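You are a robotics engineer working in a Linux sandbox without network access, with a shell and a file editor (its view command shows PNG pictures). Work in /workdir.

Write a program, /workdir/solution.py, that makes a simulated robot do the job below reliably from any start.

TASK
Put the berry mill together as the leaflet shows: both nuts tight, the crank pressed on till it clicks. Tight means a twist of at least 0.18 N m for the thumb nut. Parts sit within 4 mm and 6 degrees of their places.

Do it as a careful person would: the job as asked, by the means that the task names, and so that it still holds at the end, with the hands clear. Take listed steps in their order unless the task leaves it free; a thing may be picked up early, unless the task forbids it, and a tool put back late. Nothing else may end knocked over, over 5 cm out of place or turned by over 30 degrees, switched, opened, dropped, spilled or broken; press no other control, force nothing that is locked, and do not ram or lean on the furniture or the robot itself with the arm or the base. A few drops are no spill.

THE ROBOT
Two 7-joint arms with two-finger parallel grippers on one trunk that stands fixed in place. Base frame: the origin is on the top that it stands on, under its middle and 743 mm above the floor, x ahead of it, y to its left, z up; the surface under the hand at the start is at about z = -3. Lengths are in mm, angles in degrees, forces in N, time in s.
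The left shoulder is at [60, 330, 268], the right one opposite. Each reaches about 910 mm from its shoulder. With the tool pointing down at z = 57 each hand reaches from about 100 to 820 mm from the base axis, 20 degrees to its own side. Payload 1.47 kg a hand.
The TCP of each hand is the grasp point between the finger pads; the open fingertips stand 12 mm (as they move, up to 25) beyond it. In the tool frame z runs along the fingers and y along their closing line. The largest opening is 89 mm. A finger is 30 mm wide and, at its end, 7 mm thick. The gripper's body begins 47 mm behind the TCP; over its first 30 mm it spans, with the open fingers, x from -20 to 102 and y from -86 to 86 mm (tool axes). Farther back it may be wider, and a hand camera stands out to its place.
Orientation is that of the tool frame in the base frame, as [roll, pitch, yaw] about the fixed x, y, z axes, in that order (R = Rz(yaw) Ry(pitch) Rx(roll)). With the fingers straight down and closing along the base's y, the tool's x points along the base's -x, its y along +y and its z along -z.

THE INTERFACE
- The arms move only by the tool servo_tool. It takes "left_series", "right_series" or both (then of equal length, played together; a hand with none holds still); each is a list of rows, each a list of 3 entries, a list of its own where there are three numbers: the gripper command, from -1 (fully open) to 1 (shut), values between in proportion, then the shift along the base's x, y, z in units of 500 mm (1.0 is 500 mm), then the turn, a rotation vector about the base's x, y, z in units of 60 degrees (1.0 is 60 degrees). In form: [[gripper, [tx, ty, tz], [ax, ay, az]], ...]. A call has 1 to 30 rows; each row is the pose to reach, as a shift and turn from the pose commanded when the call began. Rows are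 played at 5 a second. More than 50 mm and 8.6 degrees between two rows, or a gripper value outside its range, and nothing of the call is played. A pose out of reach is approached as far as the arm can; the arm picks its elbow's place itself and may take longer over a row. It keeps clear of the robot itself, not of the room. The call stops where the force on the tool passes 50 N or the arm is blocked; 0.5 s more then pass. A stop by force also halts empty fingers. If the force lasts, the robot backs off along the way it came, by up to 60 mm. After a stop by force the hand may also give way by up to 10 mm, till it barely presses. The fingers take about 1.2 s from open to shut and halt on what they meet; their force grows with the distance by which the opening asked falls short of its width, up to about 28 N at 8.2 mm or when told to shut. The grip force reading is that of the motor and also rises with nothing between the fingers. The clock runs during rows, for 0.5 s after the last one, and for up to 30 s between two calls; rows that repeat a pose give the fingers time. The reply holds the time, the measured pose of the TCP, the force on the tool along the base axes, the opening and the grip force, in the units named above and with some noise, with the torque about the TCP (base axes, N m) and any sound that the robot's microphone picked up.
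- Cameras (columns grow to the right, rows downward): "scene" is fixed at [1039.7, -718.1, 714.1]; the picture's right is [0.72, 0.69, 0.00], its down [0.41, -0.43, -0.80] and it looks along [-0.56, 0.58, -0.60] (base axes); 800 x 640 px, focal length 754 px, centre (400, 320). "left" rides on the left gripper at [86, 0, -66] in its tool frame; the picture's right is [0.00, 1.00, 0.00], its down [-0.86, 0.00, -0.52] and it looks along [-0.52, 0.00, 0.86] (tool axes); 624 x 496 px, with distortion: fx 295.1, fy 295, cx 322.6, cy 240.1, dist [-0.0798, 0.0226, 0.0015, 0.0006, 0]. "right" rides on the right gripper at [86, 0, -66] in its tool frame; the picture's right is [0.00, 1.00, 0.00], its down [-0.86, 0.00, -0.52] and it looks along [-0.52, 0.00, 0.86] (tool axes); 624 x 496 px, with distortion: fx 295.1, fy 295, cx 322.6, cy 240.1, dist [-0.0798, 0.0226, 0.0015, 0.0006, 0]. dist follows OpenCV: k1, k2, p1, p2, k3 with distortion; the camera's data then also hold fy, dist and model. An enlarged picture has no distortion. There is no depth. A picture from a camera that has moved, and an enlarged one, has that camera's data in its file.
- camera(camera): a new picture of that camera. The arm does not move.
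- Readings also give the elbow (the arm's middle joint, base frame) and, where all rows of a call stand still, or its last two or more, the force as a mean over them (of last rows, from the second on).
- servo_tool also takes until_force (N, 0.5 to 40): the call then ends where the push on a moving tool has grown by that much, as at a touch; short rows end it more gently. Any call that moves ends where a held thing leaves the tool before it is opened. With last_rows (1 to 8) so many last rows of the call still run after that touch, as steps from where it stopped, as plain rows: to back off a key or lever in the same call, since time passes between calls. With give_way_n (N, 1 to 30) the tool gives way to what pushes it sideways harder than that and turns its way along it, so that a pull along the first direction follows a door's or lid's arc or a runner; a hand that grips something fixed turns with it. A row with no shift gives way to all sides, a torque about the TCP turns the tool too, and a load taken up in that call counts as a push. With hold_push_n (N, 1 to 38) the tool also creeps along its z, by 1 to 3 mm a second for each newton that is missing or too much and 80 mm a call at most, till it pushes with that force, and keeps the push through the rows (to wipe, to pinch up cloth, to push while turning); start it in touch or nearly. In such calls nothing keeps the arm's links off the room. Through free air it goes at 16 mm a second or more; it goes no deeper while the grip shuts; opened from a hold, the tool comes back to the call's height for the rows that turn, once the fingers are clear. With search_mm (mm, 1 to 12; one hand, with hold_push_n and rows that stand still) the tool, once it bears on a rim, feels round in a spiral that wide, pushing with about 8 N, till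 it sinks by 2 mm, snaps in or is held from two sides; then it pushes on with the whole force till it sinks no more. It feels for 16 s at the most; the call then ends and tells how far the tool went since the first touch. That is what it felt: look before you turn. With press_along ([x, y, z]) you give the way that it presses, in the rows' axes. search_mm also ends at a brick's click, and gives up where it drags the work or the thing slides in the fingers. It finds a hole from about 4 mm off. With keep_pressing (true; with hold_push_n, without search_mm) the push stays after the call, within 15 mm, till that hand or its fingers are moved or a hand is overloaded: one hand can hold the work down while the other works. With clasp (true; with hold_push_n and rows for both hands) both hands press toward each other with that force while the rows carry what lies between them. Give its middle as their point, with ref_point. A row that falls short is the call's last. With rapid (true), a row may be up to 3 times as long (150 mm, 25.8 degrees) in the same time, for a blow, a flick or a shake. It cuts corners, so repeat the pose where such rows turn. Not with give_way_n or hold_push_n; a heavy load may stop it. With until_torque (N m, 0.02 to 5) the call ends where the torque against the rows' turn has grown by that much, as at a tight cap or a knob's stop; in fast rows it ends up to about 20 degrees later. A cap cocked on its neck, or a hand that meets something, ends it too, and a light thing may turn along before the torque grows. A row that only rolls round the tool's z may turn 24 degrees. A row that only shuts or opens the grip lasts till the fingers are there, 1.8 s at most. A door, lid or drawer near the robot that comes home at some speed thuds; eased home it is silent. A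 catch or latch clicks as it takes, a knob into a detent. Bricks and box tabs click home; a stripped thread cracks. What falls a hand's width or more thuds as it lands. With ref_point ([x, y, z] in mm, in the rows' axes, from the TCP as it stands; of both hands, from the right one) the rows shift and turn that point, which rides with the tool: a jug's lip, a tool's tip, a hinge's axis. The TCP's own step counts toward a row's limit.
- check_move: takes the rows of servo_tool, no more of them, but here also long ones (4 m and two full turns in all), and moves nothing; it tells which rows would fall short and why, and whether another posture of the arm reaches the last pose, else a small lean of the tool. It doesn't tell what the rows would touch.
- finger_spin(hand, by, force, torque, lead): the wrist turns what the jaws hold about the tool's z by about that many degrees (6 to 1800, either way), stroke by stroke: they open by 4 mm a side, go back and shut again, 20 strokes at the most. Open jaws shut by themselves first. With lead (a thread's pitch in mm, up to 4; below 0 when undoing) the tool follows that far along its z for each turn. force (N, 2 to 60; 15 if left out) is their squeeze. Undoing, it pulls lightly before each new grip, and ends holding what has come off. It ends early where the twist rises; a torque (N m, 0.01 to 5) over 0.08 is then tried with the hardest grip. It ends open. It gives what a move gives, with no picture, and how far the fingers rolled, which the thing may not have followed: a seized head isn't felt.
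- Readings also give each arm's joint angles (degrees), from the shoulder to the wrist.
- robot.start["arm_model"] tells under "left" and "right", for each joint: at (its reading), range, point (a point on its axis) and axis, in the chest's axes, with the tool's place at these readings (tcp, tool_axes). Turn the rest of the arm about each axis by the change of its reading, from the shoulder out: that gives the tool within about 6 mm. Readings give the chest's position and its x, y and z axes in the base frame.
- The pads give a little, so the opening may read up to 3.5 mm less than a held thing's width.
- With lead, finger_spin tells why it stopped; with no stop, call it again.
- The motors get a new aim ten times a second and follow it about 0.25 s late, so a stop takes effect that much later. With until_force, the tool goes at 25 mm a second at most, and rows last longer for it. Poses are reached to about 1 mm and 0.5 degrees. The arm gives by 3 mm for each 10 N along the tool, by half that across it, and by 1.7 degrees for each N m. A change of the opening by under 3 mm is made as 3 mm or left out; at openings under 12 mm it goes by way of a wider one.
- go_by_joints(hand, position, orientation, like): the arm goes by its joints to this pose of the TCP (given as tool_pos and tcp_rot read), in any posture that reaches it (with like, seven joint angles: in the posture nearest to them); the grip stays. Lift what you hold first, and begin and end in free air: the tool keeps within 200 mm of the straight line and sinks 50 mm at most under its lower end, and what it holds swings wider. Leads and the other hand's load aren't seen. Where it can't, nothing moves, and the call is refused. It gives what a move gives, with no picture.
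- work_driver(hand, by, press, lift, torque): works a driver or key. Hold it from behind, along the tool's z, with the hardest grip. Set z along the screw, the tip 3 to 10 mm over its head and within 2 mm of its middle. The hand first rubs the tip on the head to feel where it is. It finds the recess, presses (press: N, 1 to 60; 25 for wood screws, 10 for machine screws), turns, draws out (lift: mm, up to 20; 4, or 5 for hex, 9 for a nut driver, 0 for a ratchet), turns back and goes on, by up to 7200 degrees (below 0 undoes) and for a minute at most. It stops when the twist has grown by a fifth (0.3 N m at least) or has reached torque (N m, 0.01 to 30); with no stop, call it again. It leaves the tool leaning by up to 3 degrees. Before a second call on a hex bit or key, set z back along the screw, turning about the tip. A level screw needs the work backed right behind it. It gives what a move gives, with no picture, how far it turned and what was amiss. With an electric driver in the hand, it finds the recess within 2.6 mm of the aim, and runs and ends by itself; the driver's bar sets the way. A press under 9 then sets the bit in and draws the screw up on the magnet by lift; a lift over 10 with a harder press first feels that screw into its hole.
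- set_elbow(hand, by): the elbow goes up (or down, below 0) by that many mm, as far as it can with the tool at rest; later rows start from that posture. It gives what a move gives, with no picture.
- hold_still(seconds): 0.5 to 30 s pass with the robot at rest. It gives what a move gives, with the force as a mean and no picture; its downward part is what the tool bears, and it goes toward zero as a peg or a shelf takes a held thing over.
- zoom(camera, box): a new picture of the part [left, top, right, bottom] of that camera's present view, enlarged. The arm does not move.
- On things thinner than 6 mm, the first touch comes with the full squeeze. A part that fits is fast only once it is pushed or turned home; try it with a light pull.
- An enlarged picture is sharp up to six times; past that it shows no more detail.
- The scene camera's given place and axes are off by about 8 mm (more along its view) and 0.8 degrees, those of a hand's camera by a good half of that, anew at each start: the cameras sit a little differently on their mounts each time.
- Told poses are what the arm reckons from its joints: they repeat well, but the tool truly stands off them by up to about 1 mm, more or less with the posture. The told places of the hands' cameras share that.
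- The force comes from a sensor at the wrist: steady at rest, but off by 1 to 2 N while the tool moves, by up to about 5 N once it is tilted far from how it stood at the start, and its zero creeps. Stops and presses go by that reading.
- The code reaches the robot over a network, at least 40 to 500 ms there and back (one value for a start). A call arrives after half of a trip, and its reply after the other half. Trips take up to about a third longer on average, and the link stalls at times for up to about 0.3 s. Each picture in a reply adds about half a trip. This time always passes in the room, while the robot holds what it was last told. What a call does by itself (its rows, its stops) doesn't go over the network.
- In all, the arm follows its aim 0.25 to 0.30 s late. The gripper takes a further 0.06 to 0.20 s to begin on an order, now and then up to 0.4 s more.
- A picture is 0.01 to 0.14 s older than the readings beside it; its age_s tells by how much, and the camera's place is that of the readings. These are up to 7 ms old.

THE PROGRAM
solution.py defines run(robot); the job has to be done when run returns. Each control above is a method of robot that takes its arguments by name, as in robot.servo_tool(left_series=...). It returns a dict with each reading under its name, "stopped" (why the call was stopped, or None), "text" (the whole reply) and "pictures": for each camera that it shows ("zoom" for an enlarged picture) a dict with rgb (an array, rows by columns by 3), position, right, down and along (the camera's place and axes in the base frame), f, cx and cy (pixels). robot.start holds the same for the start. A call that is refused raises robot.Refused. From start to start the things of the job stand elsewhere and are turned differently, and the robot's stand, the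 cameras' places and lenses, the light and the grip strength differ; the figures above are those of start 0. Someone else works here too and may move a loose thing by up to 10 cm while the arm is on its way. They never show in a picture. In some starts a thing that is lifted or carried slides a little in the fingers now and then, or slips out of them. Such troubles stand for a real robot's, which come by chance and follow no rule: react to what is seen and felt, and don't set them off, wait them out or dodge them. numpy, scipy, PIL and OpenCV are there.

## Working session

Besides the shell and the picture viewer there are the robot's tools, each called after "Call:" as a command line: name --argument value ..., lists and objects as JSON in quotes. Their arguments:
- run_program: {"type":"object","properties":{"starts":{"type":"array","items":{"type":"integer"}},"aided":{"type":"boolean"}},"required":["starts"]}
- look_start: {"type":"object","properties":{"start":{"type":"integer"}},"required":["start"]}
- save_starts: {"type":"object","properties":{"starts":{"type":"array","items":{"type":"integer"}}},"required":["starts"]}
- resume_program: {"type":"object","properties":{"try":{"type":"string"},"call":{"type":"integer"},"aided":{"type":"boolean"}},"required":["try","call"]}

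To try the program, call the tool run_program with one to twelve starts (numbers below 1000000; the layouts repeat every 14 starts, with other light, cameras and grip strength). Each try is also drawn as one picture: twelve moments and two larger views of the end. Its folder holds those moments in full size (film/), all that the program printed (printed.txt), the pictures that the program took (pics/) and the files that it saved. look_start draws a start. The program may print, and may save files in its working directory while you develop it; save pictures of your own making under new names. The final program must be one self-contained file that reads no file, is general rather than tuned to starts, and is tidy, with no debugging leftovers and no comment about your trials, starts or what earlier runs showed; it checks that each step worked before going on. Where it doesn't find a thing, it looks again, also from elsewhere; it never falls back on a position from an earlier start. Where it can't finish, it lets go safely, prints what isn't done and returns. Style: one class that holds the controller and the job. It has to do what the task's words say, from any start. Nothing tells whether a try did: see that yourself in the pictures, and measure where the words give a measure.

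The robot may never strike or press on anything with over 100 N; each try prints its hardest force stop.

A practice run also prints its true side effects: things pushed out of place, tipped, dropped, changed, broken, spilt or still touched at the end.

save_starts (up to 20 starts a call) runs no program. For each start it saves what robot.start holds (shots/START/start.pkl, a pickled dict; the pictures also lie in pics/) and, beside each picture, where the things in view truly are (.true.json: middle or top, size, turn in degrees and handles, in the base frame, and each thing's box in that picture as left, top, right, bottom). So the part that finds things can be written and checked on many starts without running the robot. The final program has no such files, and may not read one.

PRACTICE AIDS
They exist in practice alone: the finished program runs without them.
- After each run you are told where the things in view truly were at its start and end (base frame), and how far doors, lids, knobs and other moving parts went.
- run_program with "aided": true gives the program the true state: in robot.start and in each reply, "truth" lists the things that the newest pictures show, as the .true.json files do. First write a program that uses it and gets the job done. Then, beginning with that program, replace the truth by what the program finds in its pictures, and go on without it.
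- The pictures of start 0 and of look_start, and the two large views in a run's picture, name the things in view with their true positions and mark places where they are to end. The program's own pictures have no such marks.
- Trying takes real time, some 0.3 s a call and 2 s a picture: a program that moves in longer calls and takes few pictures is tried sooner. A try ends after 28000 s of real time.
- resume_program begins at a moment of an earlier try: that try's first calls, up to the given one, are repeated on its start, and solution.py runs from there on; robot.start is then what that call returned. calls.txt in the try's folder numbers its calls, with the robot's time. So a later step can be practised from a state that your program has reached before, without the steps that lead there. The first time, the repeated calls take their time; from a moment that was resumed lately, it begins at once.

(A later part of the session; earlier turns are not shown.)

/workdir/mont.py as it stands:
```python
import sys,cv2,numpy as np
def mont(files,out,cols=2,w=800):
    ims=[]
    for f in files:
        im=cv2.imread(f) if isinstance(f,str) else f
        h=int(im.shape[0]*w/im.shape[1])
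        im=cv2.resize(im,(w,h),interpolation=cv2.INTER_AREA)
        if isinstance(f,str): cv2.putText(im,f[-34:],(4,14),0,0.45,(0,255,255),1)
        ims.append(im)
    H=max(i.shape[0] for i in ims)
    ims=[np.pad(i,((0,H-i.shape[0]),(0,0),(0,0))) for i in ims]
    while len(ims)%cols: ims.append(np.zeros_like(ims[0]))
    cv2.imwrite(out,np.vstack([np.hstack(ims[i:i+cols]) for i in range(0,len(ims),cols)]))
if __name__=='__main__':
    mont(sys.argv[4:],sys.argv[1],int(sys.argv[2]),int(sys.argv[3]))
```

```bash
cd /workdir && cat src/f_look.py
```

```text
    # ----------------------------------------------------------- looking

    def look(self, camera, target=None, radius=0.0):
        """An undistorted picture; with a target, enlarged to show that far around it."""
        lens = self.robot.start["pictures"][camera]
        size = np.array(lens["rgb"].shape[1::-1])
        low, high = np.zeros(2), size
        if target is not None:
            local = apply(inverse(self.camera(camera)), target)
            slope = local[:2] / max(local[2], 1)
            spot = slope * (1 - 0.06 * min(slope @ slope, 2)) * lens["f"] + (lens["cx"], lens["cy"])
            half = size * np.clip(lens["f"] * radius / max(local[2], 1) / size[1], 0.1, 0.5)
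            low = np.clip(spot - half, 0, size - 2 * half)
            high = low + 2 * half
        picture = self.call("zoom", camera=camera, box=[int(edge) for edge in (*low, *high)])["pictures"]["zoom"]
        robot = np.vstack([self.figure(hand, loaded=False) for hand in HANDS])
        view = make_view(camera, picture, self.mounts[camera], robot)
        if target is None and len(self.tints[camera]) < 7:
            tint = table_tint(view, self.table)
            self.tints[camera] += [] if tint is None else [tint]
        view.table = self.table_colour(camera)
        return view

    def look_at(self, hand, shape, place):
        return self.look(hand, apply(place, shape.middle), 1.2 * shape.radius + 50)

    def camera(self, hand):
        return self.tool(hand) @ CAMERA_MOUNT @ self.mounts[hand]

    def table_colour(self, camera):
        return np.median(self.tints[camera] or sum(self.tints.values(), []), axis=0)

    def viewpoints(self, hand, target, distance, headings, dips, screens):
        """Free poses from which the hand's camera sees the target past the screens, the easiest first."""
        options = []
        for heading, dip in itertools.product(headings, dips):
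            tool = looking_at(target, distance, heading, dip)
            eye = (tool @ CAMERA_MOUNT)[:3, 3]
            if (lowest(tool[None], self.gear(hand))[0] > self.floor
                    and cast(screens, eye, (target - eye)[None])[0][0] > 1):
                options.append(Record(chain=tool[None], opening=self.width(hand), cost=abs(dip - dips[0]) / 30))
        options = self.free_ways(hand, options, self.bodies(), 25)
        return sorted(options, key=lambda option: option.cost + self.effort(hand, option.joints[0]))

    def effort(self, hand, joints):
        return np.linalg.norm((joints - self.joints(hand)) * JOINT_WEIGHTS) / 150

    def go_to_see(self, hand, target, distance, headings=range(0, 360, 30), dips=(70, 55, 40), screens=()):
        """Brings the hand's camera to bear on the target; tells whether that could be done."""
        for option in self.viewpoints(hand, np.asarray(target, float), distance, headings, dips, screens)[:2]:
            self.make_way_for(hand)
            if self.route(hand, option.joints[0]) is not None:
                self.travel(hand, option.joints[0])
                return True
        return False

    def close_view(self, shape, place, others):
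        """A clear, enlarged view of a shape at a place, from where a hand stands or can go; else None."""
        middle = apply(place, shape.middle)
        for hand in HANDS:
            ray = middle - self.camera(hand)[:3, 3]
            if np.linalg.norm(ray) < 480 and unit(ray)[2] < -0.7 and unit(ray) @ self.camera(hand)[:3, 2] > 0.75:
                view = self.look_at(hand, shape, place)
                if agreement(view, shape, place, others)[1] > 0.97:
                    return view
        for hand in sorted(HANDS, key=lambda hand: np.linalg.norm(middle - shoulder(hand)) + 400 * self.parked(hand)):
            if self.go_to_see(hand, middle, 240 + shape.radius, screens=others):
                return self.look_at(hand, shape, place)
        return None

    def sweep(self, hand, spots):
        """Adds overviews of the table around the spots, given for the right hand."""
        for x, y in spots:
            if self.go_to_see(hand, (x, y * SIDE[hand], self.table), 480):
                self.views.append(self.look(hand))

    # ---------------------------------------------------------- the room

    def find_room(self):
        """Finds the leaflet, and the wall that it stands against; the wrists turn for more views if need be."""
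        things = self.bodies()[len(self.room):]
        for hand, angle in (*itertools.product(HANDS, (50, -100)), (None, 0)):
            score, place = find_leaflet(self.views, self.table, fixtures(self.table)[1:] + things)
            if score > 4.2 or self.leaflet:
                break
            if hand is None:
                raise RuntimeError("the leaflet is not to be seen")
            self.glide(hand, self.aim[hand] @ turn(Z, angle))
            self.views += [self.look(hand), self.look("scene")]
        guesses = [place] if self.leaflet is None else [
            start @ shift(y=back) for start in (place, self.leaflet.place) for back in (0, -35, -70)]
        self.leaflet = max((fit_leaflet(self.views, guess, self.table, things) for guess in guesses),
                           key=lambda fit: fit.support)
        self.room = fixtures(self.table) + [(build(LEAFLET.solids, self.leaflet.scale), self.leaflet.place)]
        self.wall = find_table_end(self.views, self.leaflet.place, self.room[1:])
        taken_up = (apply(inverse(self.wall), self.first_figure[:, :3])[:, 1] + self.first_figure[:, 3]).max()
        self.room.append((build([box((-3000, 3000), (max(taken_up, 10), 900), (-5, 2000), WHITE)]), self.wall))
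        self.outline = table_outline(self.views, self.table)
        for hand in HANDS:
            self.choose_rest(hand)

    # ------------------------------------------------------- calibrating

    def study_frame(self, hand):
        """Enlarged views of the frame from several sides and distances, and in several parts of the picture."""
        frame, studies = self.frame, []
        middle, facing = apply(frame.place, frame.shape.middle), bearing(frame.place[:3, 0])
        stands = [(35, 65, 250, 0), (125, 50, 330, 130), (215, 70, 450, -220), (305, 55, 260, 0)]
        spares = [(80, 70, 450, 200), (260, 70, 260, 0), (170, 60, 300, -100), (350, 60, 400, 150)]
        for number, (side, dip, distance, aside) in enumerate(stands + spares):
            if number >= len(stands) and len(studies) >= len(stands):
                break
            target = middle + apply(turn(Z, facing + side), (0, aside, 0))
            if self.go_to_see(hand, target, distance, facing + side + np.array([0, 20, -20, 45, -45]), (dip, 60, 45)):
                self.views.append(self.look(hand))
                studies.append(self.look(hand, middle, 150))
        return studies

    def sightings(self, studies):
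        """For each view that shows the frame well, where its corners lie in the picture."""
        frame, seen = self.frame, []
        for view in studies:
            turns = [spun(frame.shape, frame.place, yaw) for yaw in (-6, -3, 0, 3, 6)]
            rough = match([view], frame.shape, turns, 40, ())[1]
            ray = apply(rough, frame.shape.middle) - view.place[:3, 3]
            fits = [refine([view], frame.shape, start, (10, 10, 20, 1.5, 1.5, 3), reaches=WIDE_REACHES)
                    for start in [frame.place] + [moved(rough, share * ray) for share in (-0.04, 0, 0.04, 0.08)]]
            place, support = max(fits, key=lambda fit: fit[1])
            if support > 0.62:
                seen.append((view, project(view, apply(inverse(view.place) @ place, frame.shape.corners[::5]))))
        if not all(sum(view.camera == hand for view, _ in seen) >= 2 for hand in HANDS):
            raise RuntimeError("the frame was not seen well enough")
        return seen

    def calibrate(self, studies, post=None):
        """Finds the hand cameras' true mounts, the mill's scale and the table's height from views of the frame
        and, once it has been felt, the height of its posts."""
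        seen, start, corners = self.sightings(studies), self.frame.place, build(FRAME.solids).corners[::5]
        spreads = np.r_[30, 30, 10, 5, 0.05, np.tile((5, 5, 7, 0.6, 0.6, 0.6), 2)]

        def mount(numbers, hand):
            return nudge(numbers[5:].reshape(2, 6)[HANDS.index(hand)])

        def placed(numbers):
            return shift(*start[:2, 3]) @ shift(*numbers[:3]) @ turn(Z, bearing(start[:3, 0]) + numbers[3])

        def misses(numbers):
            scale = USUAL_SCALE + numbers[4]
            points = apply(placed(numbers), corners * scale)
            felt = 0.0 if post is None else numbers[2] + POST_HEIGHT * scale - post
            return np.concatenate([numbers / spreads / 2, np.full(20, 2 * felt)] + [
                (project(view, apply(inverse(view.told @ mount(numbers, view.camera)), points)) - spots).ravel() / 2
                for view, spots in seen])

        numbers = optimize.least_squares(misses, np.zeros(len(spreads)), loss="soft_l1", x_scale=spreads).x
        self.mounts.update({hand: mount(numbers, hand) for hand in HANDS})
        self.table, self.scale = numbers[2], USUAL_SCALE + numbers[4]
        self.frame.place, self.frame.shape = placed(numbers), build(FRAME.solids, self.scale)
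        for view in self.views + studies:
            view.place, view.table = view.told @ self.mounts[view.camera], self.table_colour(view.camera)

    def tell_front(self, studies):
        """The frame looks nearly the same turned about; its stop bar and its covers tell which way it stands."""
        marks, rest = build(FRAME_MARKS, self.scale), build(FRAME.solids[:-len(FRAME_MARKS)], self.scale)
        self.frame.place = max((self.frame.place, self.frame.place @ turn(Z, 180)), key=lambda place: refine(
            studies, marks, place, np.full(6, 0.2), [(rest, place)], (3, 2))[1])

    def feel_post(self):
        """The height of the frame's posts, by a touch with the shut fingers."""
        tops = [self.frame.place @ self.sized(shift(x, y, POST_HEIGHT)) for x in (-62, 62) for y in (-43, 43)]
        touches = [top @ facing_down(heading) @ shift(z=-fingertip(0)) for top in tops for heading in range(0, 360, 45)]
        ways = [way for hand in HANDS for way in self.free_ways(hand, [
            Record(chain=np.array([moved(at, 75 * Z), moved(at, 28 * Z)]), opening=0.0, cost=2.0 * self.parked(hand))
            for at in touches], self.bodies())]
        hand = self.begin(sorted(ways, key=lambda way: way.cost)).hand
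        above = self.aim[hand]
        self.way_out[hand] = [above]
        self.glide(hand, moved(above, -45 * Z))
        touched = self.glide(hand, moved(above, -100 * Z), speed=15, until_force=4)
        height = self.unloaded(hand)[2, 3] - fingertip(0)
        self.withdraw(hand)
        self.set_grip(hand, WIDEST)
        if not touched or abs(height - POST_HEIGHT * self.scale) > 22:
            raise RuntimeError("the frame's post was not where it was seen")
        return height

    # ------------------------------------------------------ finding things

    def add(self, kind, place, seat=None):
        self.things.append(Record(kind=kind, shape=build(kind.solids, self.scale), place=place, seat=seat,
                                  hold=None, lost=False, tried=[]))
        return self.things[-1]

    def place_at(self, thing, place):
        """Notes a thing's new place; what sits in the frame goes with it."""
        thing.place, thing.lost = place, False
        for part in self.mill() if thing is self.frame else ():
            part.place, part.lost = place @ self.sized(part.seat), False

    def candidates(self, kind, views, spots, others, downs):
        """Places on the table, at the spots, where such a thing may lie: (rating, place), the best first."""
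        shape, found = build(kind.solids, self.scale), []
        for spot, down in itertools.product(spots, downs):
            score, place = search(views, kind, shape, down, self.table, spot, others)
            for yaw in (0, 180)[:2 if len(kind.twins) == 1 else 1] if score > 0.25 else ():
                fitted, rating = settle(views, shape, spun(shape, place, yaw), others)
                found.append((rating * score ** 0.3, fitted))
        return sorted(found, key=lambda pair: -pair[0])

    def guesses(self, kind, downs):
        """Places where the overviews show something like a thing of the kind, one for each spot, the best first."""
        shape, others = build(kind.solids, self.scale), self.scenery()
        level = self.table + shape.middle[2] - shape.corners[:, 2].min()
        spots = [spot for spot in likely_spots(self.views, shape, others, (400, 0, level), 800)
                 if inside(self.outline, spot) > 0 and body_gaps(spot[None, None], [0.0], others)[0] > 6]
        found = [best for spot in spots[:5] for best in self.candidates(kind, self.views, [spot], others, downs)[:1]]
        return [place for _, place in sorted(found, key=lambda pair: -pair[0])]

    def find(self, kind, near=None):
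        """The place of a thing of the kind that is not yet known, made sure of in a close view."""
        shape, downs = build(kind.solids, self.scale), [down for down, _ in kind.faces]
        sweeps = [(hand, [(x, y * SIDE[hand])]) for x, y in ([] if near is None else [near[:2]]) for hand in HANDS]
        sweeps += [(hand, spots) for spots in (OVERVIEWS, FURTHER_OVERVIEWS) for hand in HANDS]
        best, refuted = (FAIRLY_SURE, None), []
        for hand, spots in [(None, [])] + sorted(sweeps[:2], key=lambda sweep: self.parked(sweep[0])) + sweeps[2:]:
            self.sweep(hand, spots)
            upright = [down for down, flips in kind.faces if flips == 0]
            for guess in self.guesses(kind, upright if near is None and hand is None else downs)[:3]:
                middle, others = apply(guess, shape.middle), self.scenery()
                if any(np.linalg.norm(middle - spot) < 15 for spot in refuted):
                    continue
                refuted.append(middle)
                view = self.close_view(shape, guess, others)
                for rating, place in self.candidates(kind, [view], [middle], others, downs)[:1] if view else ():
                    if rating > SURE:
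                        return place
                    best = max(best, (rating, place), key=lambda pair: pair[0])
            if best[1] is not None and hand:
                return best[1]
        raise RuntimeError(f"the {kind.name} is not to be seen")

    def find_again(self, thing):
        """Looks for a thing that is not where it was believed to be."""
        for part in self.mill() if thing is self.frame else ():
            part.lost = True
        self.views = [self.look(camera) for camera in CAMERAS]
        place = self.find(thing.kind, apply(thing.place, thing.shape.middle))
        if thing is self.frame and apart(place, thing.place)[1] > 90:
            place = place @ turn(Z, 180)
        self.place_at(thing, place)

    def survey(self):
        """Finds the room, the frame and the loose parts, and calibrates the cameras on the way."""
        self.views = [self.look(camera) for camera in CAMERAS[::-1]]
        self.find_room()
        for hand in HANDS[::-1]:
            self.sweep(hand, OVERVIEWS)
        self.find_room()
        self.floor = 150.0
        self.frame = self.add(FRAME, np.eye(4), seat=np.eye(4))
        self.persist(self.measure_mill)
        self.find_room()
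        for kind in (HOPPER, PAN, FULL_CRADLE, CRANK, CAP, CAP, NUT, NUT):
            place = self.find(kind)
            for part, offset in IN_CRADLE if kind is FULL_CRADLE else [(kind, np.eye(4))]:
                self.add(part, place @ self.sized(offset))
        self.floor = self.table + 105

    def measure_mill(self):
        """Finds the frame and takes from it the mill's scale, the table's height and the cameras' mounts."""
        self.frame.lost, self.frame.seat = True, None
        try:
            guesses = self.guesses(FRAME, [-Z])
            if not guesses:
                raise RuntimeError("the frame is not to be seen")
            self.frame.place, self.frame.lost = guesses[0], False
            studies = [view for hand in sorted(HANDS, key=self.parked) for view in self.study_frame(hand)]
            self.calibrate(studies)
            self.tell_front(studies)
            self.calibrate(studies, self.feel_post())
        except RuntimeError:
            self.views = [self.look("scene")]
            for hand in HANDS:
                self.sweep(hand, OVERVIEWS + FURTHER_OVERVIEWS)
            raise
        finally:
            self.frame.lost, self.frame.seat = False, np.eye(4)

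    # --------------------------------------------------- keeping track

    def sight(self, hand, thing, spread):
        """Puts a thing's place right by a close view, unless it is hidden; breaks off if it is not there."""
        view, others = self.look_at(hand, thing.shape, thing.place), self.scenery(thing)
        if agreement(view, thing.shape, thing.place, others)[1] > 0.2:
            place, rating = settle([view], thing.shape, thing.place, others, spread)
            if rating < STILL_THERE:
                self.miss(thing, "is not where it was")
            self.place_at(thing, place)

    def check_neighbours(self, hand):
        """Breaks off if a loose thing in view has left its place."""
        view = self.look(hand)
        for thing in self.loose():
            if thing is not self.load[hand]:
                suits, shown = agreement(view, thing.shape, thing.place, self.scenery(thing))
                if shown > 0.8 and suits < 0.25:
                    self.miss(thing, "has been moved")

    def check_hold(self, hand):
        """Sees how the part lies in the fingers now; breaks off if it is gone."""
        thing, tool = self.load[hand], self.tool(hand)
        view, others = self.look_at(hand, thing.shape, thing.place), self.scenery(thing)
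        pads = tool @ shift(z=fingertip(self.width(hand)) - 8)
        fits = [refine([view], thing.shape, pads @ slip @ inverse(pads) @ thing.place, (3, 0.6, 3, 0.7, 4, 0.7),
                       others, WIDE_REACHES[1:], pads) for slip in SLIPS]
        place, support = max(fits, key=lambda fit: fit[1] - 0.004 * sum(apart(fit[0], thing.place)))
        if support * agreement(view, thing.shape, place, others)[0] > STILL_THERE:
            thing.place, thing.hold = place, inverse(tool) @ place
        elif self.width(hand) < 1:
            self.miss(thing, "is not in the fingers")
        else:
            raise RuntimeError(f"the {thing.kind.name} lies askew in the fingers")

    def check_seat(self, hand, thing, seats):
        """Sees that a part that was let go sits in one of the seats, and notes that; else breaks off."""
        places = [self.frame.place @ self.sized(seat) for seat in seats]
        view, others = self.look_at(hand, thing.shape, places[len(places) // 2]), self.scenery(thing)
        seat, goal = max(zip(seats, places), key=lambda pair: np.prod(agreement(view, thing.shape, pair[1], others)))
        fits = [refine([view], thing.shape, moved(goal, lift * Z), (2.5, 2.5, 2.5, 4, 4, 4), others, WIDE_REACHES[2:])
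                for lift in (0, 10, 20)]
        place, support = max(fits, key=lambda fit: fit[1] - 0.006 * apart(fit[0], goal)[0])
        thing.place, thing.seat = place, None
        if support * agreement(view, thing.shape, place, others)[0] < STILL_THERE:
            self.miss(thing, "is not in its seat")
        if apart(place, goal)[0] > 3.8 or apart(place, goal)[1] > 10:
            raise RuntimeError(f"the {thing.kind.name} sits askew")
        thing.place, thing.seat = goal, seat
```

View /workdir/start0/pics/000_scene.png

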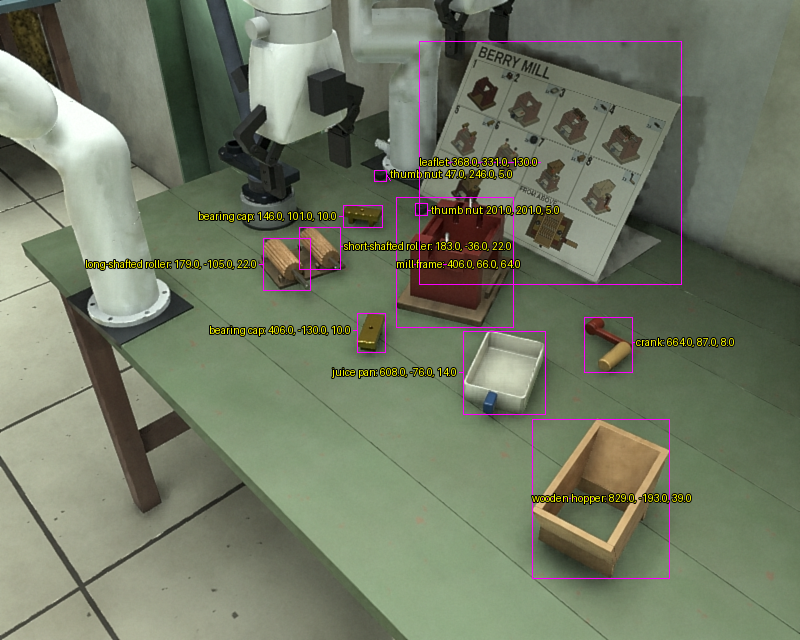

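```bash
cd /workdir && for f in xk xb x3 x4 x5 x6 x7 x8 x9 x10; do echo "#### $f"; cat src/$f.py; done
```

```text
#### xk
OFF=np.array([(0,0,0),(0,0,0),(0,0,293),(52.5,0,0),(-77.5,0,342.5),(0,0,0),(-76,0,97.)])
SH={'left':np.array([60,330,268.]),'right':np.array([60,-330,268.])}
SG={'left':np.array([-1,1,-1,1,-1,1,-1]),'right':np.ones(7)}
LO=np.array([-175,-116,-175,-3,-175,-95,-175]);HI=np.array([175,118,175,181,175,178,175])
def fk(h,q):
    q=np.radians(np.array(q)*SG[h]);R=np.eye(3);p=SH[h].copy();out=[(R,p)]
    for i in range(7):
        p=p+R@OFF[i];R=R@Rot.from_euler('zy'[i%2],q[i]).as_matrix();out.append((R,p))
    out.append((R@np.diag([-1,-1,1]),p+R[:,2]*149.8))
    return out
def ik1(h,p,R,q0=None):
    from scipy.optimize import least_squares
    d=np.array(p)-SH[h];az=math.degrees(math.atan2(d[1],d[0]))*SG[h][0]
    best=None
    for q7 in (-120,0,120):
        s=np.array([az,0,0,100,0,80,q7.__float__()]) if q0 is None else np.array(q0,float)
        def f(q):
            Rr,pp=fk(h,q)[-1]
            return np.r_[pp-p,300*Rot.from_matrix(Rr@R.T).as_rotvec(),0.003*(q-s)*[1,.2,2,.2,1,.2,0]]
        r=least_squares(f,s,bounds=(LO+2,HI-2))
        if best is None or r.cost<best.cost: best=r
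        if best.cost<0.3: break
    return best.x if best.cost<1 else None
def goq(x,h,q):
    R,p=fk(h,q)[-1]; return x.go(h,p,R,q)
def view(x,h,target,dist,az,el):
    p,R=x.lookpose(target,dist,az,el); q=ik1(h,p,R)
    if q is None: print('no ik',target,az,el); return False
    r=x.go(h,p,R,q)
    if r is None: return False
    x.call('hold_still',seconds=0.6); return True
def shot(x,h,tag,box=None,cam=None):
    cam=cam or h
    r=x.call('zoom',camera=cam,box=box) if box else x.call('camera',camera=cam)
    c=dict(list(r['pictures'].values())[0]); c['tag']=tag; c['hand']=h; c['state']={k:v for k,v in x.last.items() if k not in('pictures','text')}; c['truth']=r.get('truth')
    x.log.append(c); pickle.dump(x.log,open('log.pkl','wb')); return c
def proj(c,P):
    d=P-c['position'];z=d@c['along'];x=d@c['right']/z;y=d@c['down']/z
    if 'dist' in c:
        k1,k2,p1,p2,_=c['dist'];r=x*x+y*y;f=1+k1*r+k2*r*r
        x,y=x*f+2*p1*x*y+p2*(r+2*x*x),y*f+p1*(r+2*y*y)+2*p2*x*y
    return np.stack([c['cx']+c['f']*x,c['cy']+c['f']*y],-1),z
def zoomat(x,h,tag,P,rad):
    p,R=x.pose(h)
    c=dict(position=p+R@[86,0,-66],right=R@[0,1,0],down=R@[-.8552,0,-.5183],along=R@[-.5183,0,.8552],f=295.1,cx=322.6,cy=240.1,dist=[-0.0798, 0.0226, 0.0015, 0.0006, 0])
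    uv,z=proj(c,np.array([P],float));r=295*rad/z[0];u,v=uv[0]
    return shot(x,h,tag,[int(max(0,u-r*1.25)),int(max(0,v-r)),int(min(624,u+r*1.25)),int(min(496,v+r))])
#### xb
import numpy as np, time, pickle, os, math
from scipy.spatial.transform import Rotation as Rot
def rpy(a): return Rot.from_euler('xyz',a,degrees=True).as_matrix()
def rz(d): return rpy([0,0,d])
def down(yaw,tilt=0):
    # yaw: direction of tool -x (camera looks that way); tilt about tool y
    return rz(yaw)@np.diag([-1.,1,-1])@rpy([0,tilt,0])
class X:
    def __init__(s,robot):
        s.r=robot; s.last=robot.start; s.g={'left':-1,'right':-1}; s.log=[]
    def call(s,name,**k):
        t=time.time()
        r=getattr(s.r,name)(**k)
        if 'left_tool_pos' in r: s.last=r
        print(name,{a:b for a,b in k.items() if 'series' not in a},'real %.1f'%(time.time()-t),'t',r.get('time_s'),'stop',r.get('stopped'),list(r.get('pictures',{})))
        return r
    def pose(s,h): return np.array(s.last[h+'_tool_pos']),rpy(s.last[h+'_tcp_rot'])
    def move(s,h,p=None,R=None,g=None,step=40,astep=7,hold=1,**k):
        p0,R0=s.pose(h)
        if g is not None: s.g[h]=g
        p=p0 if p is None else np.array(p,float); R=R0 if R is None else R
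        d=p-p0; w=Rot.from_matrix(R@R0.T).as_rotvec(degrees=True)
        n=int(max(1,math.ceil(np.linalg.norm(d)/step),math.ceil(np.linalg.norm(w)/astep)))
        n=min(n,30-hold)
        rows=[[s.g[h],(d*min(i,n)/n/500).tolist(),(w*min(i,n)/n/60).tolist()] for i in range(1,n+1+hold)]
        r=s.call('servo_tool',**{h+'_series':rows},**k)
        print('   ',h,r[h+'_tool_pos'],r[h+'_tcp_rot'],'F',r[h+'_force'],'M',r[h+'_moment'],'w',r[h+'_grip_width'],r[h+'_grasp_force'],'q',r[h+'_joint angles'])
        return r
    def go(s,h,p,R,like=None):
        k={} if like is None else {'like':list(map(float,like))}
        try:
            r=s.call('go_by_joints',hand=h,position=list(map(float,p)),orientation=Rot.from_matrix(R).as_euler('xyz',degrees=True).tolist(),**k)
            print('   ',h,r[h+'_tool_pos'],r[h+'_tcp_rot'],'q',r[h+'_joint angles'])
            return r
        except s.r.Refused as e:
            print('REFUSED',e)
    def lookpose(s,target,dist,az,el):
        # camera looks at target along azimuth az, el degrees below level
        R=down(az,0)
        al=np.array([-0.5183,0,0.8552]); cur=math.degrees(math.atan2(0.8552,0.5183))
        R=rz(az)@rpy([0,el-cur,0])@np.diag([-1.,1,-1])
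        c=np.array(target,float)-dist*(R@al)
        return c-R@np.array([86,0,-66.]),R
#### x3
def take(m,t,a):
    h=a.hand;m.make_way_for(h);m.set_grip(h,a.opening);m.travel(h,a.joints[0])
    m.shot(h,'pre '+t.kind.name)
    m.glide(h,a.chain[2]@shift(z=-20));m.glide(h,a.chain[2],until_force=8)
    m.set_grip(h,0)
    t.hold=inverse(a.chain[2])@t.place@turn(Z,a.twin);m.load[h]=t
    m.glide(h,moved(m.aim[h],[0,0,80]),speed=80)
    m.call('hold_still',seconds=1);c=m.shot(h,'held '+t.kind.name);print(m.now[h+'_mean force'],'exp',apply(m.tool(h)@t.hold,t.shape.middle).round(1),[x for x in c['truth'] if NAMES[x['name']] is t.kind])
def release(m,h,t,w,place):
    m.set_grip(h,w);m.load[h]=None;t.place=place
    m.glide(h,m.aim[h]@shift(z=-70),speed=80)
    c=m.shot(h,'put '+t.kind.name);print('goal',apply(place,t.shape.middle).round(1),[x for x in c['truth'] if NAMES[x['name']] in (t.kind,FRAME)])
def reframe(m,h):
    f=[t for t in m.shot(h,'frame')['truth'] if t['name']=='mill frame'][0];print(f)
    m.frame.place=true_place(f,m.scale,m.table)[1]
def run(robot):
    m=Dev(robot);m.truth(robot.start['truth'])
    m.make_way_for('right');h='right';F=m.frame.place;best=[];G=moved(turn(Z,5),[420,-160,m.table])
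    for g in grips([(-58,22,121.4),(58,22,121.4),(-58,-22,121.4)],Y,-Z,72,(6,),(0,)):
        hold=m.hold_of(g);at=F@hold
        ch=np.array([moved(at,[0,0,90]),at]+[moved(blend(F,G,a)@hold,[0,0,3]) for a in(.2,.4,.6,.8,1)]+[moved(G@turn(Z,9)@hold,[0,0,3]),G@hold])
        best+=m.free_ways(h,[Record(chain=ch,opening=m.spread(g,4),cost=0)],m.bodies(m.frame))
    o=min(best,key=lambda o:o.cost);m.set_grip(h,o.opening);m.travel(h,o.joints[0]);m.glide(h,moved(o.chain[1],[0,0,20]));m.glide(h,o.chain[1],until_force=6)
    m.set_grip(h,0);m.glide(h,*o.chain[2:5],speed=80,wait=0);m.glide(h,*o.chain[5:],speed=80);m.set_grip(h,o.opening);m.glide(h,moved(m.aim[h],[0,0,110]));reframe(m,h)
    for k in (PAN,SHORT_ROLLER,LONG_ROLLER):
        t=m.of(k)[0];a,b=m.plan(t,k.seats);h=a.hand
        take(m,t,a);m.travel(h,b.joints[0]);m.shot(h,'hover')
        m.glide(h,*b.chain[1:-2],speed=80)
        m.glide(h,b.chain[-2],until_force=4);m.shot(h,'in')
        if k is PAN: m.glide(h,moved(m.aim[h],[0,0,-7]),speed=15,until_force=3)
        release(m,h,t,b.opening+(10 if k is PAN else 1),m.frame.place@m.sized(b.seat))
    c=m.of(CRADLE)[0];y=bearing(c.place[:3,0]);m.tour(h,'cradle',c.place[:3,3],85,[(y,88,260),(y+90,60,280),(y-90,60,280),(y+45,60,280),(y-45,60,280)])
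#### x4
def run(robot):
    m=resume(robot);print([(t.kind.name,t.place[:3,3].round()) for t in m.things])
    for i,t in enumerate(m.of(CAP)):
        a,b=m.plan(t,[CAP.seats[i]]);h=a.hand
        take(m,t,a);m.travel(h,b.joints[0]);m.shot(h,'hover')
        off=np.array([1.5,1.5,0])*i
        m.glide(h,moved(b.chain[1],off),speed=80);print('seat z',b.chain[2][:3,3])
        if m.glide(h,moved(b.chain[2],off-[0,0,2]),until_force=3,speed=25) and m.tool(h)[2,3]>b.chain[2][2,3]+5:
            m.shot(h,'stuck');m.glide(h,m.aim[h],wait=3,hold_push_n=8,search_mm=4)
        m.shot(h,'in');release(m,h,t,b.opening+6,m.frame.place@m.sized(b.seat))
    for i,t in enumerate(m.of(NUT)):
        a,b=m.plan(t,[NUT.seats[i]]);h=a.hand
        take(m,t,a);m.travel(h,b.joints[0]);m.shot(h,'hover')
        off=np.array([1.5,1.5,0])*i
        m.glide(h,moved(b.chain[1],off),speed=80);print('seat z',b.chain[2][:3,3])
        m.glide(h,moved(b.chain[2],off),until_force=3,speed=15);m.shot(h,'stuck')
        if i: m.glide(h,m.aim[h],wait=3,hold_push_n=6,search_mm=4)
        for j in range(3):
            r=m.call('finger_spin',hand=h,by=1800,force=15,torque=.3,lead=1.0);print([x for x in m.shot(h,'spun')['truth'] if NAMES[x['name']] is NUT])
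            if 'twist' in r['text'] or 'tight' in r['text']: break
        m.aim[h]=m.tool(h);release(m,h,t,b.opening+10,m.frame.place@m.sized(b.seat))
#### x5
def run(robot):
    m=resume(robot)
    t=m.of(HOPPER)[0];a,b=m.plan(t,HOPPER.seats);h=a.hand
    take(m,t,a);m.travel(h,b.joints[0]);m.shot(h,'hover')
    m.glide(h,b.chain[1],speed=80);print('seat z',b.chain[2][:3,3]);m.glide(h,moved(b.chain[2],[0,0,-2]),until_force=3,speed=25)
    m.shot(h,'in');release(m,h,t,b.opening+6,m.frame.place@m.sized(b.seat))
    t=m.of(CRANK)[0];a,b=m.plan(t,CRANK.seats);h=a.hand;o=other(h);F=m.frame.place
    print(h,b.seat.round(2),b.cost)
    take(m,t,a);m.travel(h,b.joints[0]);m.shot(h,'hover')
    m.glide(h,b.chain[1],speed=60);m.shot(h,'hover')
    opts=[]
    for tilt in(15,30,45):
        for sp in(0,180,90,-90):
            T=F@m.sized(shift(-80,-21,103))@facing_down(0,tilt)@turn(Z,sp)@shift(z=-25)
            T=moved(T,-F[:3,0]*20);opts.append(Record(chain=np.array([T@shift(z=-70),T]),opening=0,cost=0))
    m.rest[h]=m.joints(h);br=m.free_ways(o,opts,m.bodies())[0]
    m.set_grip(o,0);m.travel(o,br.joints[0]);m.glide(o,br.chain[1]);m.glide(o,moved(br.chain[1],F[:3,0]*25),until_force=2,speed=10);m.shot(o,'brace')
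    print('seat',b.chain[3][:3,3]);m.glide(h,b.chain[2],speed=40);m.glide(h,moved(b.chain[3],-F[:3,0]*5),until_force=4,speed=15);m.shot(h,'in')
    for f in (6,12,20,28,36):
        m.glide(h,m.aim[h],wait=6,hold_push_n=f,press_along=(-F[:3,0]).tolist());print([(x['name'][:5],x['centre'],x['yaw']) for x in m.shot(h,'press')['truth'] if NAMES[x['name']] in(CRANK,FRAME,LONG_ROLLER)],m.now[o+'_force'])
        if 'click' in m.now['text']: print(m.now['text'][-300:],[k for k in m.now if not k.startswith(('left','right'))]);break
    m.glide(h,moved(m.tool(h),F[:3,0]*4),speed=10);m.glide(o,br.chain[1],br.chain[0])
    release(m,h,t,b.opening+6,m.frame.place@m.sized(b.seat));m.call('hold_still',seconds=3);m.zoomat('scene','end',F[:3,3]+[0,0,90],170);print([x for x in m.shot(h,'put')['truth'] if NAMES[x['name']] is CRANK])
#### x6
def tr(m,h,tag): print([(x['name'][:5],x['centre'],x['yaw'],x['tilt']) for x in m.shot(h,tag)['truth'] if NAMES[x['name']] in(CRANK,FRAME,LONG_ROLLER)])
def run(robot):
    m=resume(robot)
    t=m.of(CRANK)[0];a,b=m.plan(t,CRANK.seats);h=a.hand;o=other(h);F=m.frame.place
    take(m,t,a);m.travel(h,b.joints[0]);off=np.array([0,0,1.8]);b.chain[:,:3,3]+=off
    m.glide(h,b.chain[1],speed=60)
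    m.glide(h,b.chain[2],speed=40);m.glide(h,moved(b.chain[3],-F[:3,0]*5),until_force=2,speed=15);tr(m,h,'in')
    left=(m.unloaded(h)[:3,3]-b.chain[3][:3,3])@F[:3,0];print('left',left);m.zoomat(h,'z',apply(F,[100,-21,95]),50)
    if left>8:
        m.glide(h,m.aim[h],wait=3,hold_push_n=5,search_mm=4,press_along=(-F[:3,0]).tolist());tr(m,h,'search')
        left=(m.unloaded(h)[:3,3]-b.chain[3][:3,3])@F[:3,0];print('left',left);m.zoomat(h,'z',apply(F,[100,-21,95]),50)
    if left>8: return
    release(m,h,t,b.opening+6,m.frame.place@m.sized(shift(82,-21,99.6)));m.call('hold_still',seconds=2);tr(m,h,'rel')
    T=F@m.sized(shift(109,-21,99.6))@shift(15+14,0,-9)@facing_down(180)@shift(z=-fingertip(0))
    br=m.free_ways(h,[Record(chain=np.array([T@shift(z=-70),T]),opening=0,cost=0)],m.bodies())[0]
    m.set_grip(h,0);m.travel(h,br.joints[0]);m.glide(h,br.chain[1]);m.zoomat(h,'z',apply(F,[100,-21,95]),50)
    T=F@m.sized(shift(-80,-21,99.6))@shift(-15-14,0,-9)@facing_down(0)@shift(z=-fingertip(0));keep=m.rest[h];m.rest[h]=m.joints(h)
    b2=m.free_ways(o,[Record(chain=np.array([T@shift(z=-70),T]),opening=0,cost=0)],m.bodies())[0]
    m.set_grip(o,0);m.travel(o,b2.joints[0]);m.glide(o,b2.chain[1]);m.glide(o,moved(b2.chain[1],F[:3,0]*25),until_force=2,speed=10)
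    m.glide(h,moved(br.chain[1],-F[:3,0]*25),until_force=2,speed=10);m.zoomat(h,'z',apply(F,[100,-21,95]),50)
    at=lambda:print('x',(apply(inverse(F),m.unloaded(h)[:3,3])[0]-15)/m.scale,(apply(inverse(F),m.unloaded(o)[:3,3])[0]+15)/m.scale,m.force(o))
    at()
    for f in (6,12,18,24,30,36):
        m.glide(h,m.aim[h],wait=5,hold_push_n=f,press_along=(-F[:3,0]).tolist());at();tr(m,h,'p')
        if 'click' in m.now['text']: print(m.now['text'][-300:],{k:v for k,v in m.now.items() if not k.startswith(('left','right','pict','text','truth','arm_m'))});break
    m.zoomat(h,'z',apply(F,[100,-21,95]),50)
    m.glide(h,br.chain[1],br.chain[0]);m.glide(o,b2.chain[1],b2.chain[0]);tr(m,h,'end')
    m.rest[h]=keep;m.make_way_for(h);m.tour(h,'t',apply(F,[100,-21,80]),70,[(80,45,200),(-100,45,200),(170,60,200)])
#### x7
def tr(m,h,tag): print([(x['name'][:5],x['centre'],x['yaw'],x['tilt']) for x in m.shot(h,tag)['truth'] if NAMES[x['name']] in(CRANK,FRAME,LONG_ROLLER)])
def run(robot):
    m=resume(robot);h='right';F=m.frame.place;m.things=[t for t in m.things if t.kind is not CRANK]
    T=F@m.sized(shift(109,-21,99.6))@shift(15+14,0,-9)@facing_down(180)@shift(z=-fingertip(0))
    br=m.free_ways(h,[Record(chain=np.array([T@shift(z=-70),T]),opening=0,cost=0)],m.bodies())[0]
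    m.set_grip(h,0);m.travel(h,br.joints[0]);m.glide(h,br.chain[1]);m.zoomat(h,'z',apply(F,[100,-21,95]),50)
    m.glide(h,moved(br.chain[1],-F[:3,0]*25),until_force=2,speed=10);m.zoomat(h,'z',apply(F,[100,-21,95]),50)
    at=lambda:print('x',(apply(inverse(F),m.unloaded(h)[:3,3])[0]-15)/m.scale)
    at()
    for f in (5,9,13,17,21):
        m.glide(h,m.aim[h],wait=5,hold_push_n=f,press_along=(-F[:3,0]).tolist());at();tr(m,h,'p')
        if 'click' in m.now['text']: print(m.now['text'][-300:],{k:v for k,v in m.now.items() if not k.startswith(('left','right','pict','text','truth','arm_m'))});break
    m.zoomat(h,'z',apply(F,[100,-21,95]),50)
    m.glide(h,br.chain[1],br.chain[0]);tr(m,h,'end');m.zoomat(h,'z',apply(F,[100,-21,95]),50)
#### x8
def tr(m,h,tag,*K): print([(x['name'][:5],x['centre'],x['yaw'],x['tilt']) for x in m.shot(h,tag)['truth'] if NAMES[x['name']] in K])
def run(robot):
    m=resume(robot);F=m.frame.place
    t=m.of(PAN)[0];p=m.plan(t,PAN.seats)
    if p:
        a,b=p;h=a.hand;print('grip',a.grip.tips.round(),a.grip.rotation[:,2].round(2))
        take(m,t,a)
        if m.width(h)>1:
            m.travel(h,b.joints[0]);m.shot(h,'hover')
            m.glide(h,b.chain[1],speed=80);m.shot(h,'hover');m.glide(h,b.chain[2],until_force=4);m.glide(h,b.chain[3],until_force=4);m.shot(h,'in')
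            m.glide(h,moved(m.aim[h],F[:3,1]*6),until_force=3,speed=10);print(apply(inverse(F),(m.unloaded(h)@t.hold)[:3,3])/m.scale)
            m.glide(h,moved(m.aim[h],-8*Z),until_force=3,speed=10);print(apply(inverse(F),(m.unloaded(h)@t.hold)[:3,3])/m.scale)
            release(m,h,t,b.opening+6,m.frame.place@m.sized(b.seat))
        m.load[h]=None
    t=m.of(HOPPER)[0];p=m.plan(t,HOPPER.seats)
    if p:
        a,b=p;h=a.hand;print('grip',a.grip.tips.round(),a.grip.rotation[:,2].round(2))
        take(m,t,a)
        if m.width(h)>1:
            m.travel(h,b.joints[0]);tr(m,h,'hover',HOPPER)
            m.glide(h,b.chain[1],speed=80);print('seat z',b.chain[2][:3,3]);m.glide(h,moved(b.chain[2],[0,0,-4]),until_force=3,speed=25)
            m.shot(h,'in');release(m,h,t,b.opening+6,m.frame.place@m.sized(b.seat))
#### x9
def run(robot):
    m=resume(robot);F=m.frame.place;h='right';m.of(HOPPER)[0].place=F@m.sized(HOPPER.seats[0])
    m.set_grip(h,89)
    m.tour(h,'t',apply(F,[0,60,25]),50,[(30-90,40,220),(30-130,35,220),(30-50,35,220),(30-90,25,260)])
    m.tour(h,'t',apply(F,[0,-60,25]),60,[(30+90,40,220),(30+45,35,220)])
#### x10
def run(robot):
    m=Dev(robot);m.quiet=True;t0=time.time()
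    m.views=[m.look(c) for c in CAMERAS[::-1]]
    m.find_room();print('leaf',m.leaflet.place[:2,3],time.time()-t0)
    st=[]
    for h in ('right','left'):
        m.sweep(h,[(150,-170),(450,-330),(720,-150)]);print('swept',len(m.views),time.time()-t0)
        if h=='right':
            m.find_room();print('leaf',m.leaflet.place[:2,3],time.time()-t0);m.floor=150;sh=build(FRAME.solids,.96);m.scale=.96;B=m.room[1:]
            R=[search(m.views,FRAME,sh,-Z,m.table,p,B) for p in likely_spots(m.views,sh,B,(400,0,70),800)[:3]]
            sc,p=max(R,key=lambda r:r[0]);m.frame=Record(kind=FRAME,shape=sh,place=p);m.things=[m.frame];print('frame',[r[0] for r in R])
        st+=m.study_frame(h);print('studied',len(st),time.time()-t0)
    m.travel('left',m.rest['left']);m.views.append(m.look('scene'));st.append(m.views[-1])
    pickle.dump(dict(raw=m.raw,studies=[v.no for v in st],views=[v.no for v in m.views],frame=m.frame.place,leaflet=m.leaflet,tints=m.tints),open('views.pkl','wb'))
    m.calibrate(st,10);print(m.table,m.scale,m.frame.place[:3,3],bearing(m.frame.place[:3,0]),[gap(np.eye(4),v).round(1) for v in m.mounts.values()],time.time()-t0)
```

```bash
cd /workdir && cat off.py show.py vl.py pr.py; ls; ls runs | tail -30; ls runs/$(ls runs | tail -1)
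```

```text
exec(open('solution.py').read())
from show import things
import sys,glob
RUNS={s:f'runs/022_start{s}' for s in (14,1,4,5,6,7,10,11,12,13)}|{s:f'runs/020_start{s}' for s in (0,2,3,8,9)}
def load(s):
    D=pickle.load(open(RUNS[s]+'/views.pkl','rb'));st=pickle.load(open(f'shots/{s}/start.pkl','rb'));m=Dev(Record(start=st))
    V=[make_view(r['camera'],r['picture'],np.eye(4),r['balls']) for r in D['raw']];m.tints=D['tints']
    for v,r in zip(V,D['raw']): v.table=m.table_colour(v.camera);v.rgb=r['picture']['rgb'];v.tool=r['tool']
    m.views=[V[i] for i in D['views']];m.leaflet=D['leaflet'];m.scale=.96;m.floor=150
    m.frame=Record(kind=FRAME,shape=build(FRAME.solids,.96),place=D['frame'],seat=None,hold=None);m.things=[m.frame]
    m.T=things(s);return m,[V[i] for i in D['studies'] if V[i].camera!='scene']
def draw(v,bodies,crop=None):
    im=np.sqrt(v.rgb[...,::-1]*255.).astype(np.uint8).copy()
    for sh,p in bodies:
        loc=inverse(v.place)@p;pts,n=edge_points(v,sh,loc,[b for b in bodies if b[1] is not p],3.)
        for q in project(v,apply(loc,pts)): cv2.circle(im,(int(q[0]*8),int(q[1]*8)),5,(0,255,255),-1,shift=3)
    return im
def ready(s):
    m,st=load(s);f=[t for t in m.T if t['name']=='mill frame'][0];m.f=f
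    m.calibrate(st);m.tell_front(st);m.calibrate(st,f['foot_top_z'][0]+121.4*f['size'][0]/200);m.st=st;return m
import json,sys,pickle
def things(s):
    d={}
    for c in ['scene','left','right']:
        for t in json.load(open(f'shots/{s}/pics/000_{c}.true.json'))['things']:
            d.setdefault((t['name'],tuple(t['centre'])),t)
    return list(d.values())
if __name__=='__main__':
  for s in sys.argv[1:]:
    st=pickle.load(open(f'shots/{s}/start.pkl','rb'))
    print('---',s,st['left_tool_pos'],st['right_tool_pos'],st['pictures']['scene']['position'],st['pictures']['left']['f'],st['pictures']['scene']['f'])
    print('; '.join(f"{t['name'][:6]} {[int(x) for x in t['centre']]} {int(t['size'][0])} {int(t['yaw'])} {t['tilt']}" for t in things(s)))
import pickle,sys,cv2,numpy as np
from mont import mont
L=pickle.load(open(sys.argv[1]+'/log.pkl','rb'));tags=sys.argv[4:]
ims=[]
for i,c in enumerate(L):
    if any(c['tag'].startswith(t) or t==str(i) for t in tags):
        im=np.sqrt(c['rgb'][...,::-1]*255.).astype(np.uint8) if 0 else c['rgb'][...,::-1].copy()
        cv2.putText(im,f"{i} {c['tag']}",(4,22),0,.8,(0,255,255),2);ims.append(im)
mont(ims,'v/a.png',int(sys.argv[2]),int(sys.argv[3]))
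import re,sys
for l in open(sys.argv[1]+'/dev.txt').read().split('\n')[int(sys.argv[2]):]:
    if l.startswith('[{') or l.startswith('goal') or ' exp ' in l:
        print(l[:54] if l[1]!='{' else '',re.findall(r"'name': '(\w+)[^']*', 'centre': (\[[^]]*\]).*?'yaw': ([-\d.]+), 'tilt': (\d+)",l))
    elif len(sys.argv)>3 or not l.startswith(('go_by','servo {}  ','hold_')) or not l.endswith('[]'): print(re.sub(r"; the commanded pose[^']*","",l)[:400])
carve.py
col.pkl
dev_fit.py
k0.py
kin0.py
mk.sh
mont.py
o1.txt
o2.txt
off.py
ov.py
pics
pr.py
runs
shots
show.py
solution.py
src
src_old
start0
t1.py
t10.py
t11.py
t12.py
t13.py
t14.py
t15.py
t16.py
t17.py
t18.py
t2.py
t3.py
t4.py
t5.py
t6.py
t7.py
t8.py
t9.py
v
vl.py
012_start12
013_start12
014_start12
015_start12
016_start12
017_start12
018_start10
018_start2
018_start26
018_start3
018_start4
018_start8
019_start4
020_start0
020_start12
020_start2
020_start3
020_start8
020_start9
021_start12
022_start1
022_start10
022_start11
022_start12
022_start13
022_start14
022_start4
022_start5
022_start6
022_start7
calls.txt
dev.txt
film
film.png
pics
printed.txt
solution.py
views.pkl
```

```bash
cd /workdir && grep -h "heard\|left the tool\|twist" runs/01[2-9]*/dev.txt | cut -c1-700 | awk 'length>0' | sort -u | head -14; grep -h "finge" runs/013*/dev.txt | cut -c1-900 | head
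```

```text
grep: runs/013*/dev.txt: No such file or directory
```

```bash
cd /workdir && ls runs/013* runs/016*; grep -rh "heard\|left the tool\|twist" runs/01[0-9]*/*.txt | cut -c1-600 | sort -u | head -14; grep -h "^finge" runs/013*/printed.txt | cut -c1-900 | head
```

```text
runs/013_start12:
calls.txt
film
film.png
log.pkl
pics
printed.txt
solution.py

runs/016_start12:
calls.txt
film
film.png
log.pkl
pics
printed.txt
solution.py
finge {'by': 1800, 'force': 15, 'torque': 0.3, 'lead': 1.0} STOP l [475.5, -154.0, 152.6] [179.2, -0.6, -150.9] F [0.1, -0.2, -0.6] M [0.01, 0.0, -0.02] w 35.1 0.1 q [29, 42, 30, 75, -20, 69, -91] ['fingers rolled: 503.0', 'strokes: 5', 'stopped: the twist at the wrist rose to the torque asked for']
finge {'by': 1800, 'force': 15, 'torque': 0.3, 'lead': 1.0} STOP r [359.4, -134.1, 152.8] [-179.5, 1.3, 21.3] F [0.2, -0.3, 0.3] M [0.03, 0.04, -0.01] w 35.1 0.1 q [13, -16, 19, 145, 7, 51, 6] ['fingers rolled: 587.0', 'strokes: 6', 'stopped: the twist at the wrist rose to the torque asked for']
servo {'hold_push_n': 18, 'press_along': [-1, 0, 0]}  r [527.9, -186.2, 108.8] [-179.8, -1.2, -10.4] F [17.0, -2.9, -2.3] M [-0.06, -0.24, 0.0] w 0.0 21.7 q [19, 12, -2, 123, 0, 43, 28] ['heard: snap']
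servo {} STOP r [475.8, -152.6, 136.2] [179.3, -0.4, -3.1] F [1.2, -15.7, 5.4] M [-0.37, 0.0, 0.13] w 34.4 10.4 q [21, 4, 3, 129, -1, 48, 27] ['stopped in row 12 (right hand): the held thing left the tool; the commanded pose is now the measured one']
servo {} STOP r [632.8, -538.8, 163.8] [-179.5, -0.3, -45.3] F [0.0, -0.2, -0.1] M [0.02, 0.01, -0.01] w 0.0 21.7 q [-20, 30, 0, 87, 0, 63, 25] ['stopped in row 7 (right hand): the held thing left the tool; the commanded pose is now the measured one']
finge {'by': 1800, 'force': 15, 'torque': 0.3, 'lead': 1.0}  r [359.1, -134.2, 156.8] [-180.0, -0.1, -160.5] F [0.4, -0.1, 0.0] M [0.01, 0.07, 0.0] w 35.9 0.0 q [-18, -25, 50, 145, 23, 54, 175] ['fingers rolled: 1140.0', 'strokes: 7']
finge {'by': 1800, 'force': 15, 'torque': 0.3, 'lead': 1.0}  r [359.1, -134.3, 155.1] [179.3, -0.5, -161.0] F [0.2, -0.2, 0.1] M [0.03, 0.04, -0.01] w 35.1 0.1 q [-18, -24, 49, 145, 23, 54, 175] ['fingers rolled: 900.0', 'strokes: 6']
finge {'by': 1800, 'force': 15, 'torque': 0.3, 'lead': 1.0} STOP r [359.4, -134.1, 152.8] [-179.5, 1.3, 21.3] F [0.2, -0.3, 0.3] M [0.03, 0.04, -0.01] w 35.1 0.1 q [13, -16, 19, 145, 7, 51, 6] ['fingers rolled: 587.0', 'strokes: 6', 'stopped: the twist at the wrist rose to the torque asked for']
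finge {'by': 1800, 'force': 15, 'torque': 0.3, 'lead': 1.0}  l [475.0, -153.8, 155.5] [-179.6, 0.4, 126.9] F [0.2, -0.2, -0.6] M [0.01, 0.01, -0.02] w 35.1 0.1 q [19, 45, 46, 77, -32, 71, -167] ['fingers rolled: 1210.0', 'strokes: 7']
finge {'by': 1800, 'force': 15, 'torque': 0.3, 'lead': 1.0}  l [474.5, -153.5, 153.6] [-179.7, -0.6, 136.2] F [0.3, 0.1, -0.4] M [-0.04, 0.02, -0.01] w 35.1 0.1 q [21, 45, 43, 75, -30, 72, -158] ['fingers rolled: 890.0', 'strokes: 6']
finge {'by': 1800, 'force': 15, 'torque': 0.3, 'lead': 1.0} STOP l [475.5, -154.0, 152.6] [179.2, -0.6, -150.9] F [0.1, -0.2, -0.6] M [0.01, 0.0, -0.02] w 35.1 0.1 q [29, 42, 30, 75, -20, 69, -91] ['fingers rolled: 503.0', 'strokes: 5', 'stopped: the twist at the wrist rose to the torque asked for']
```

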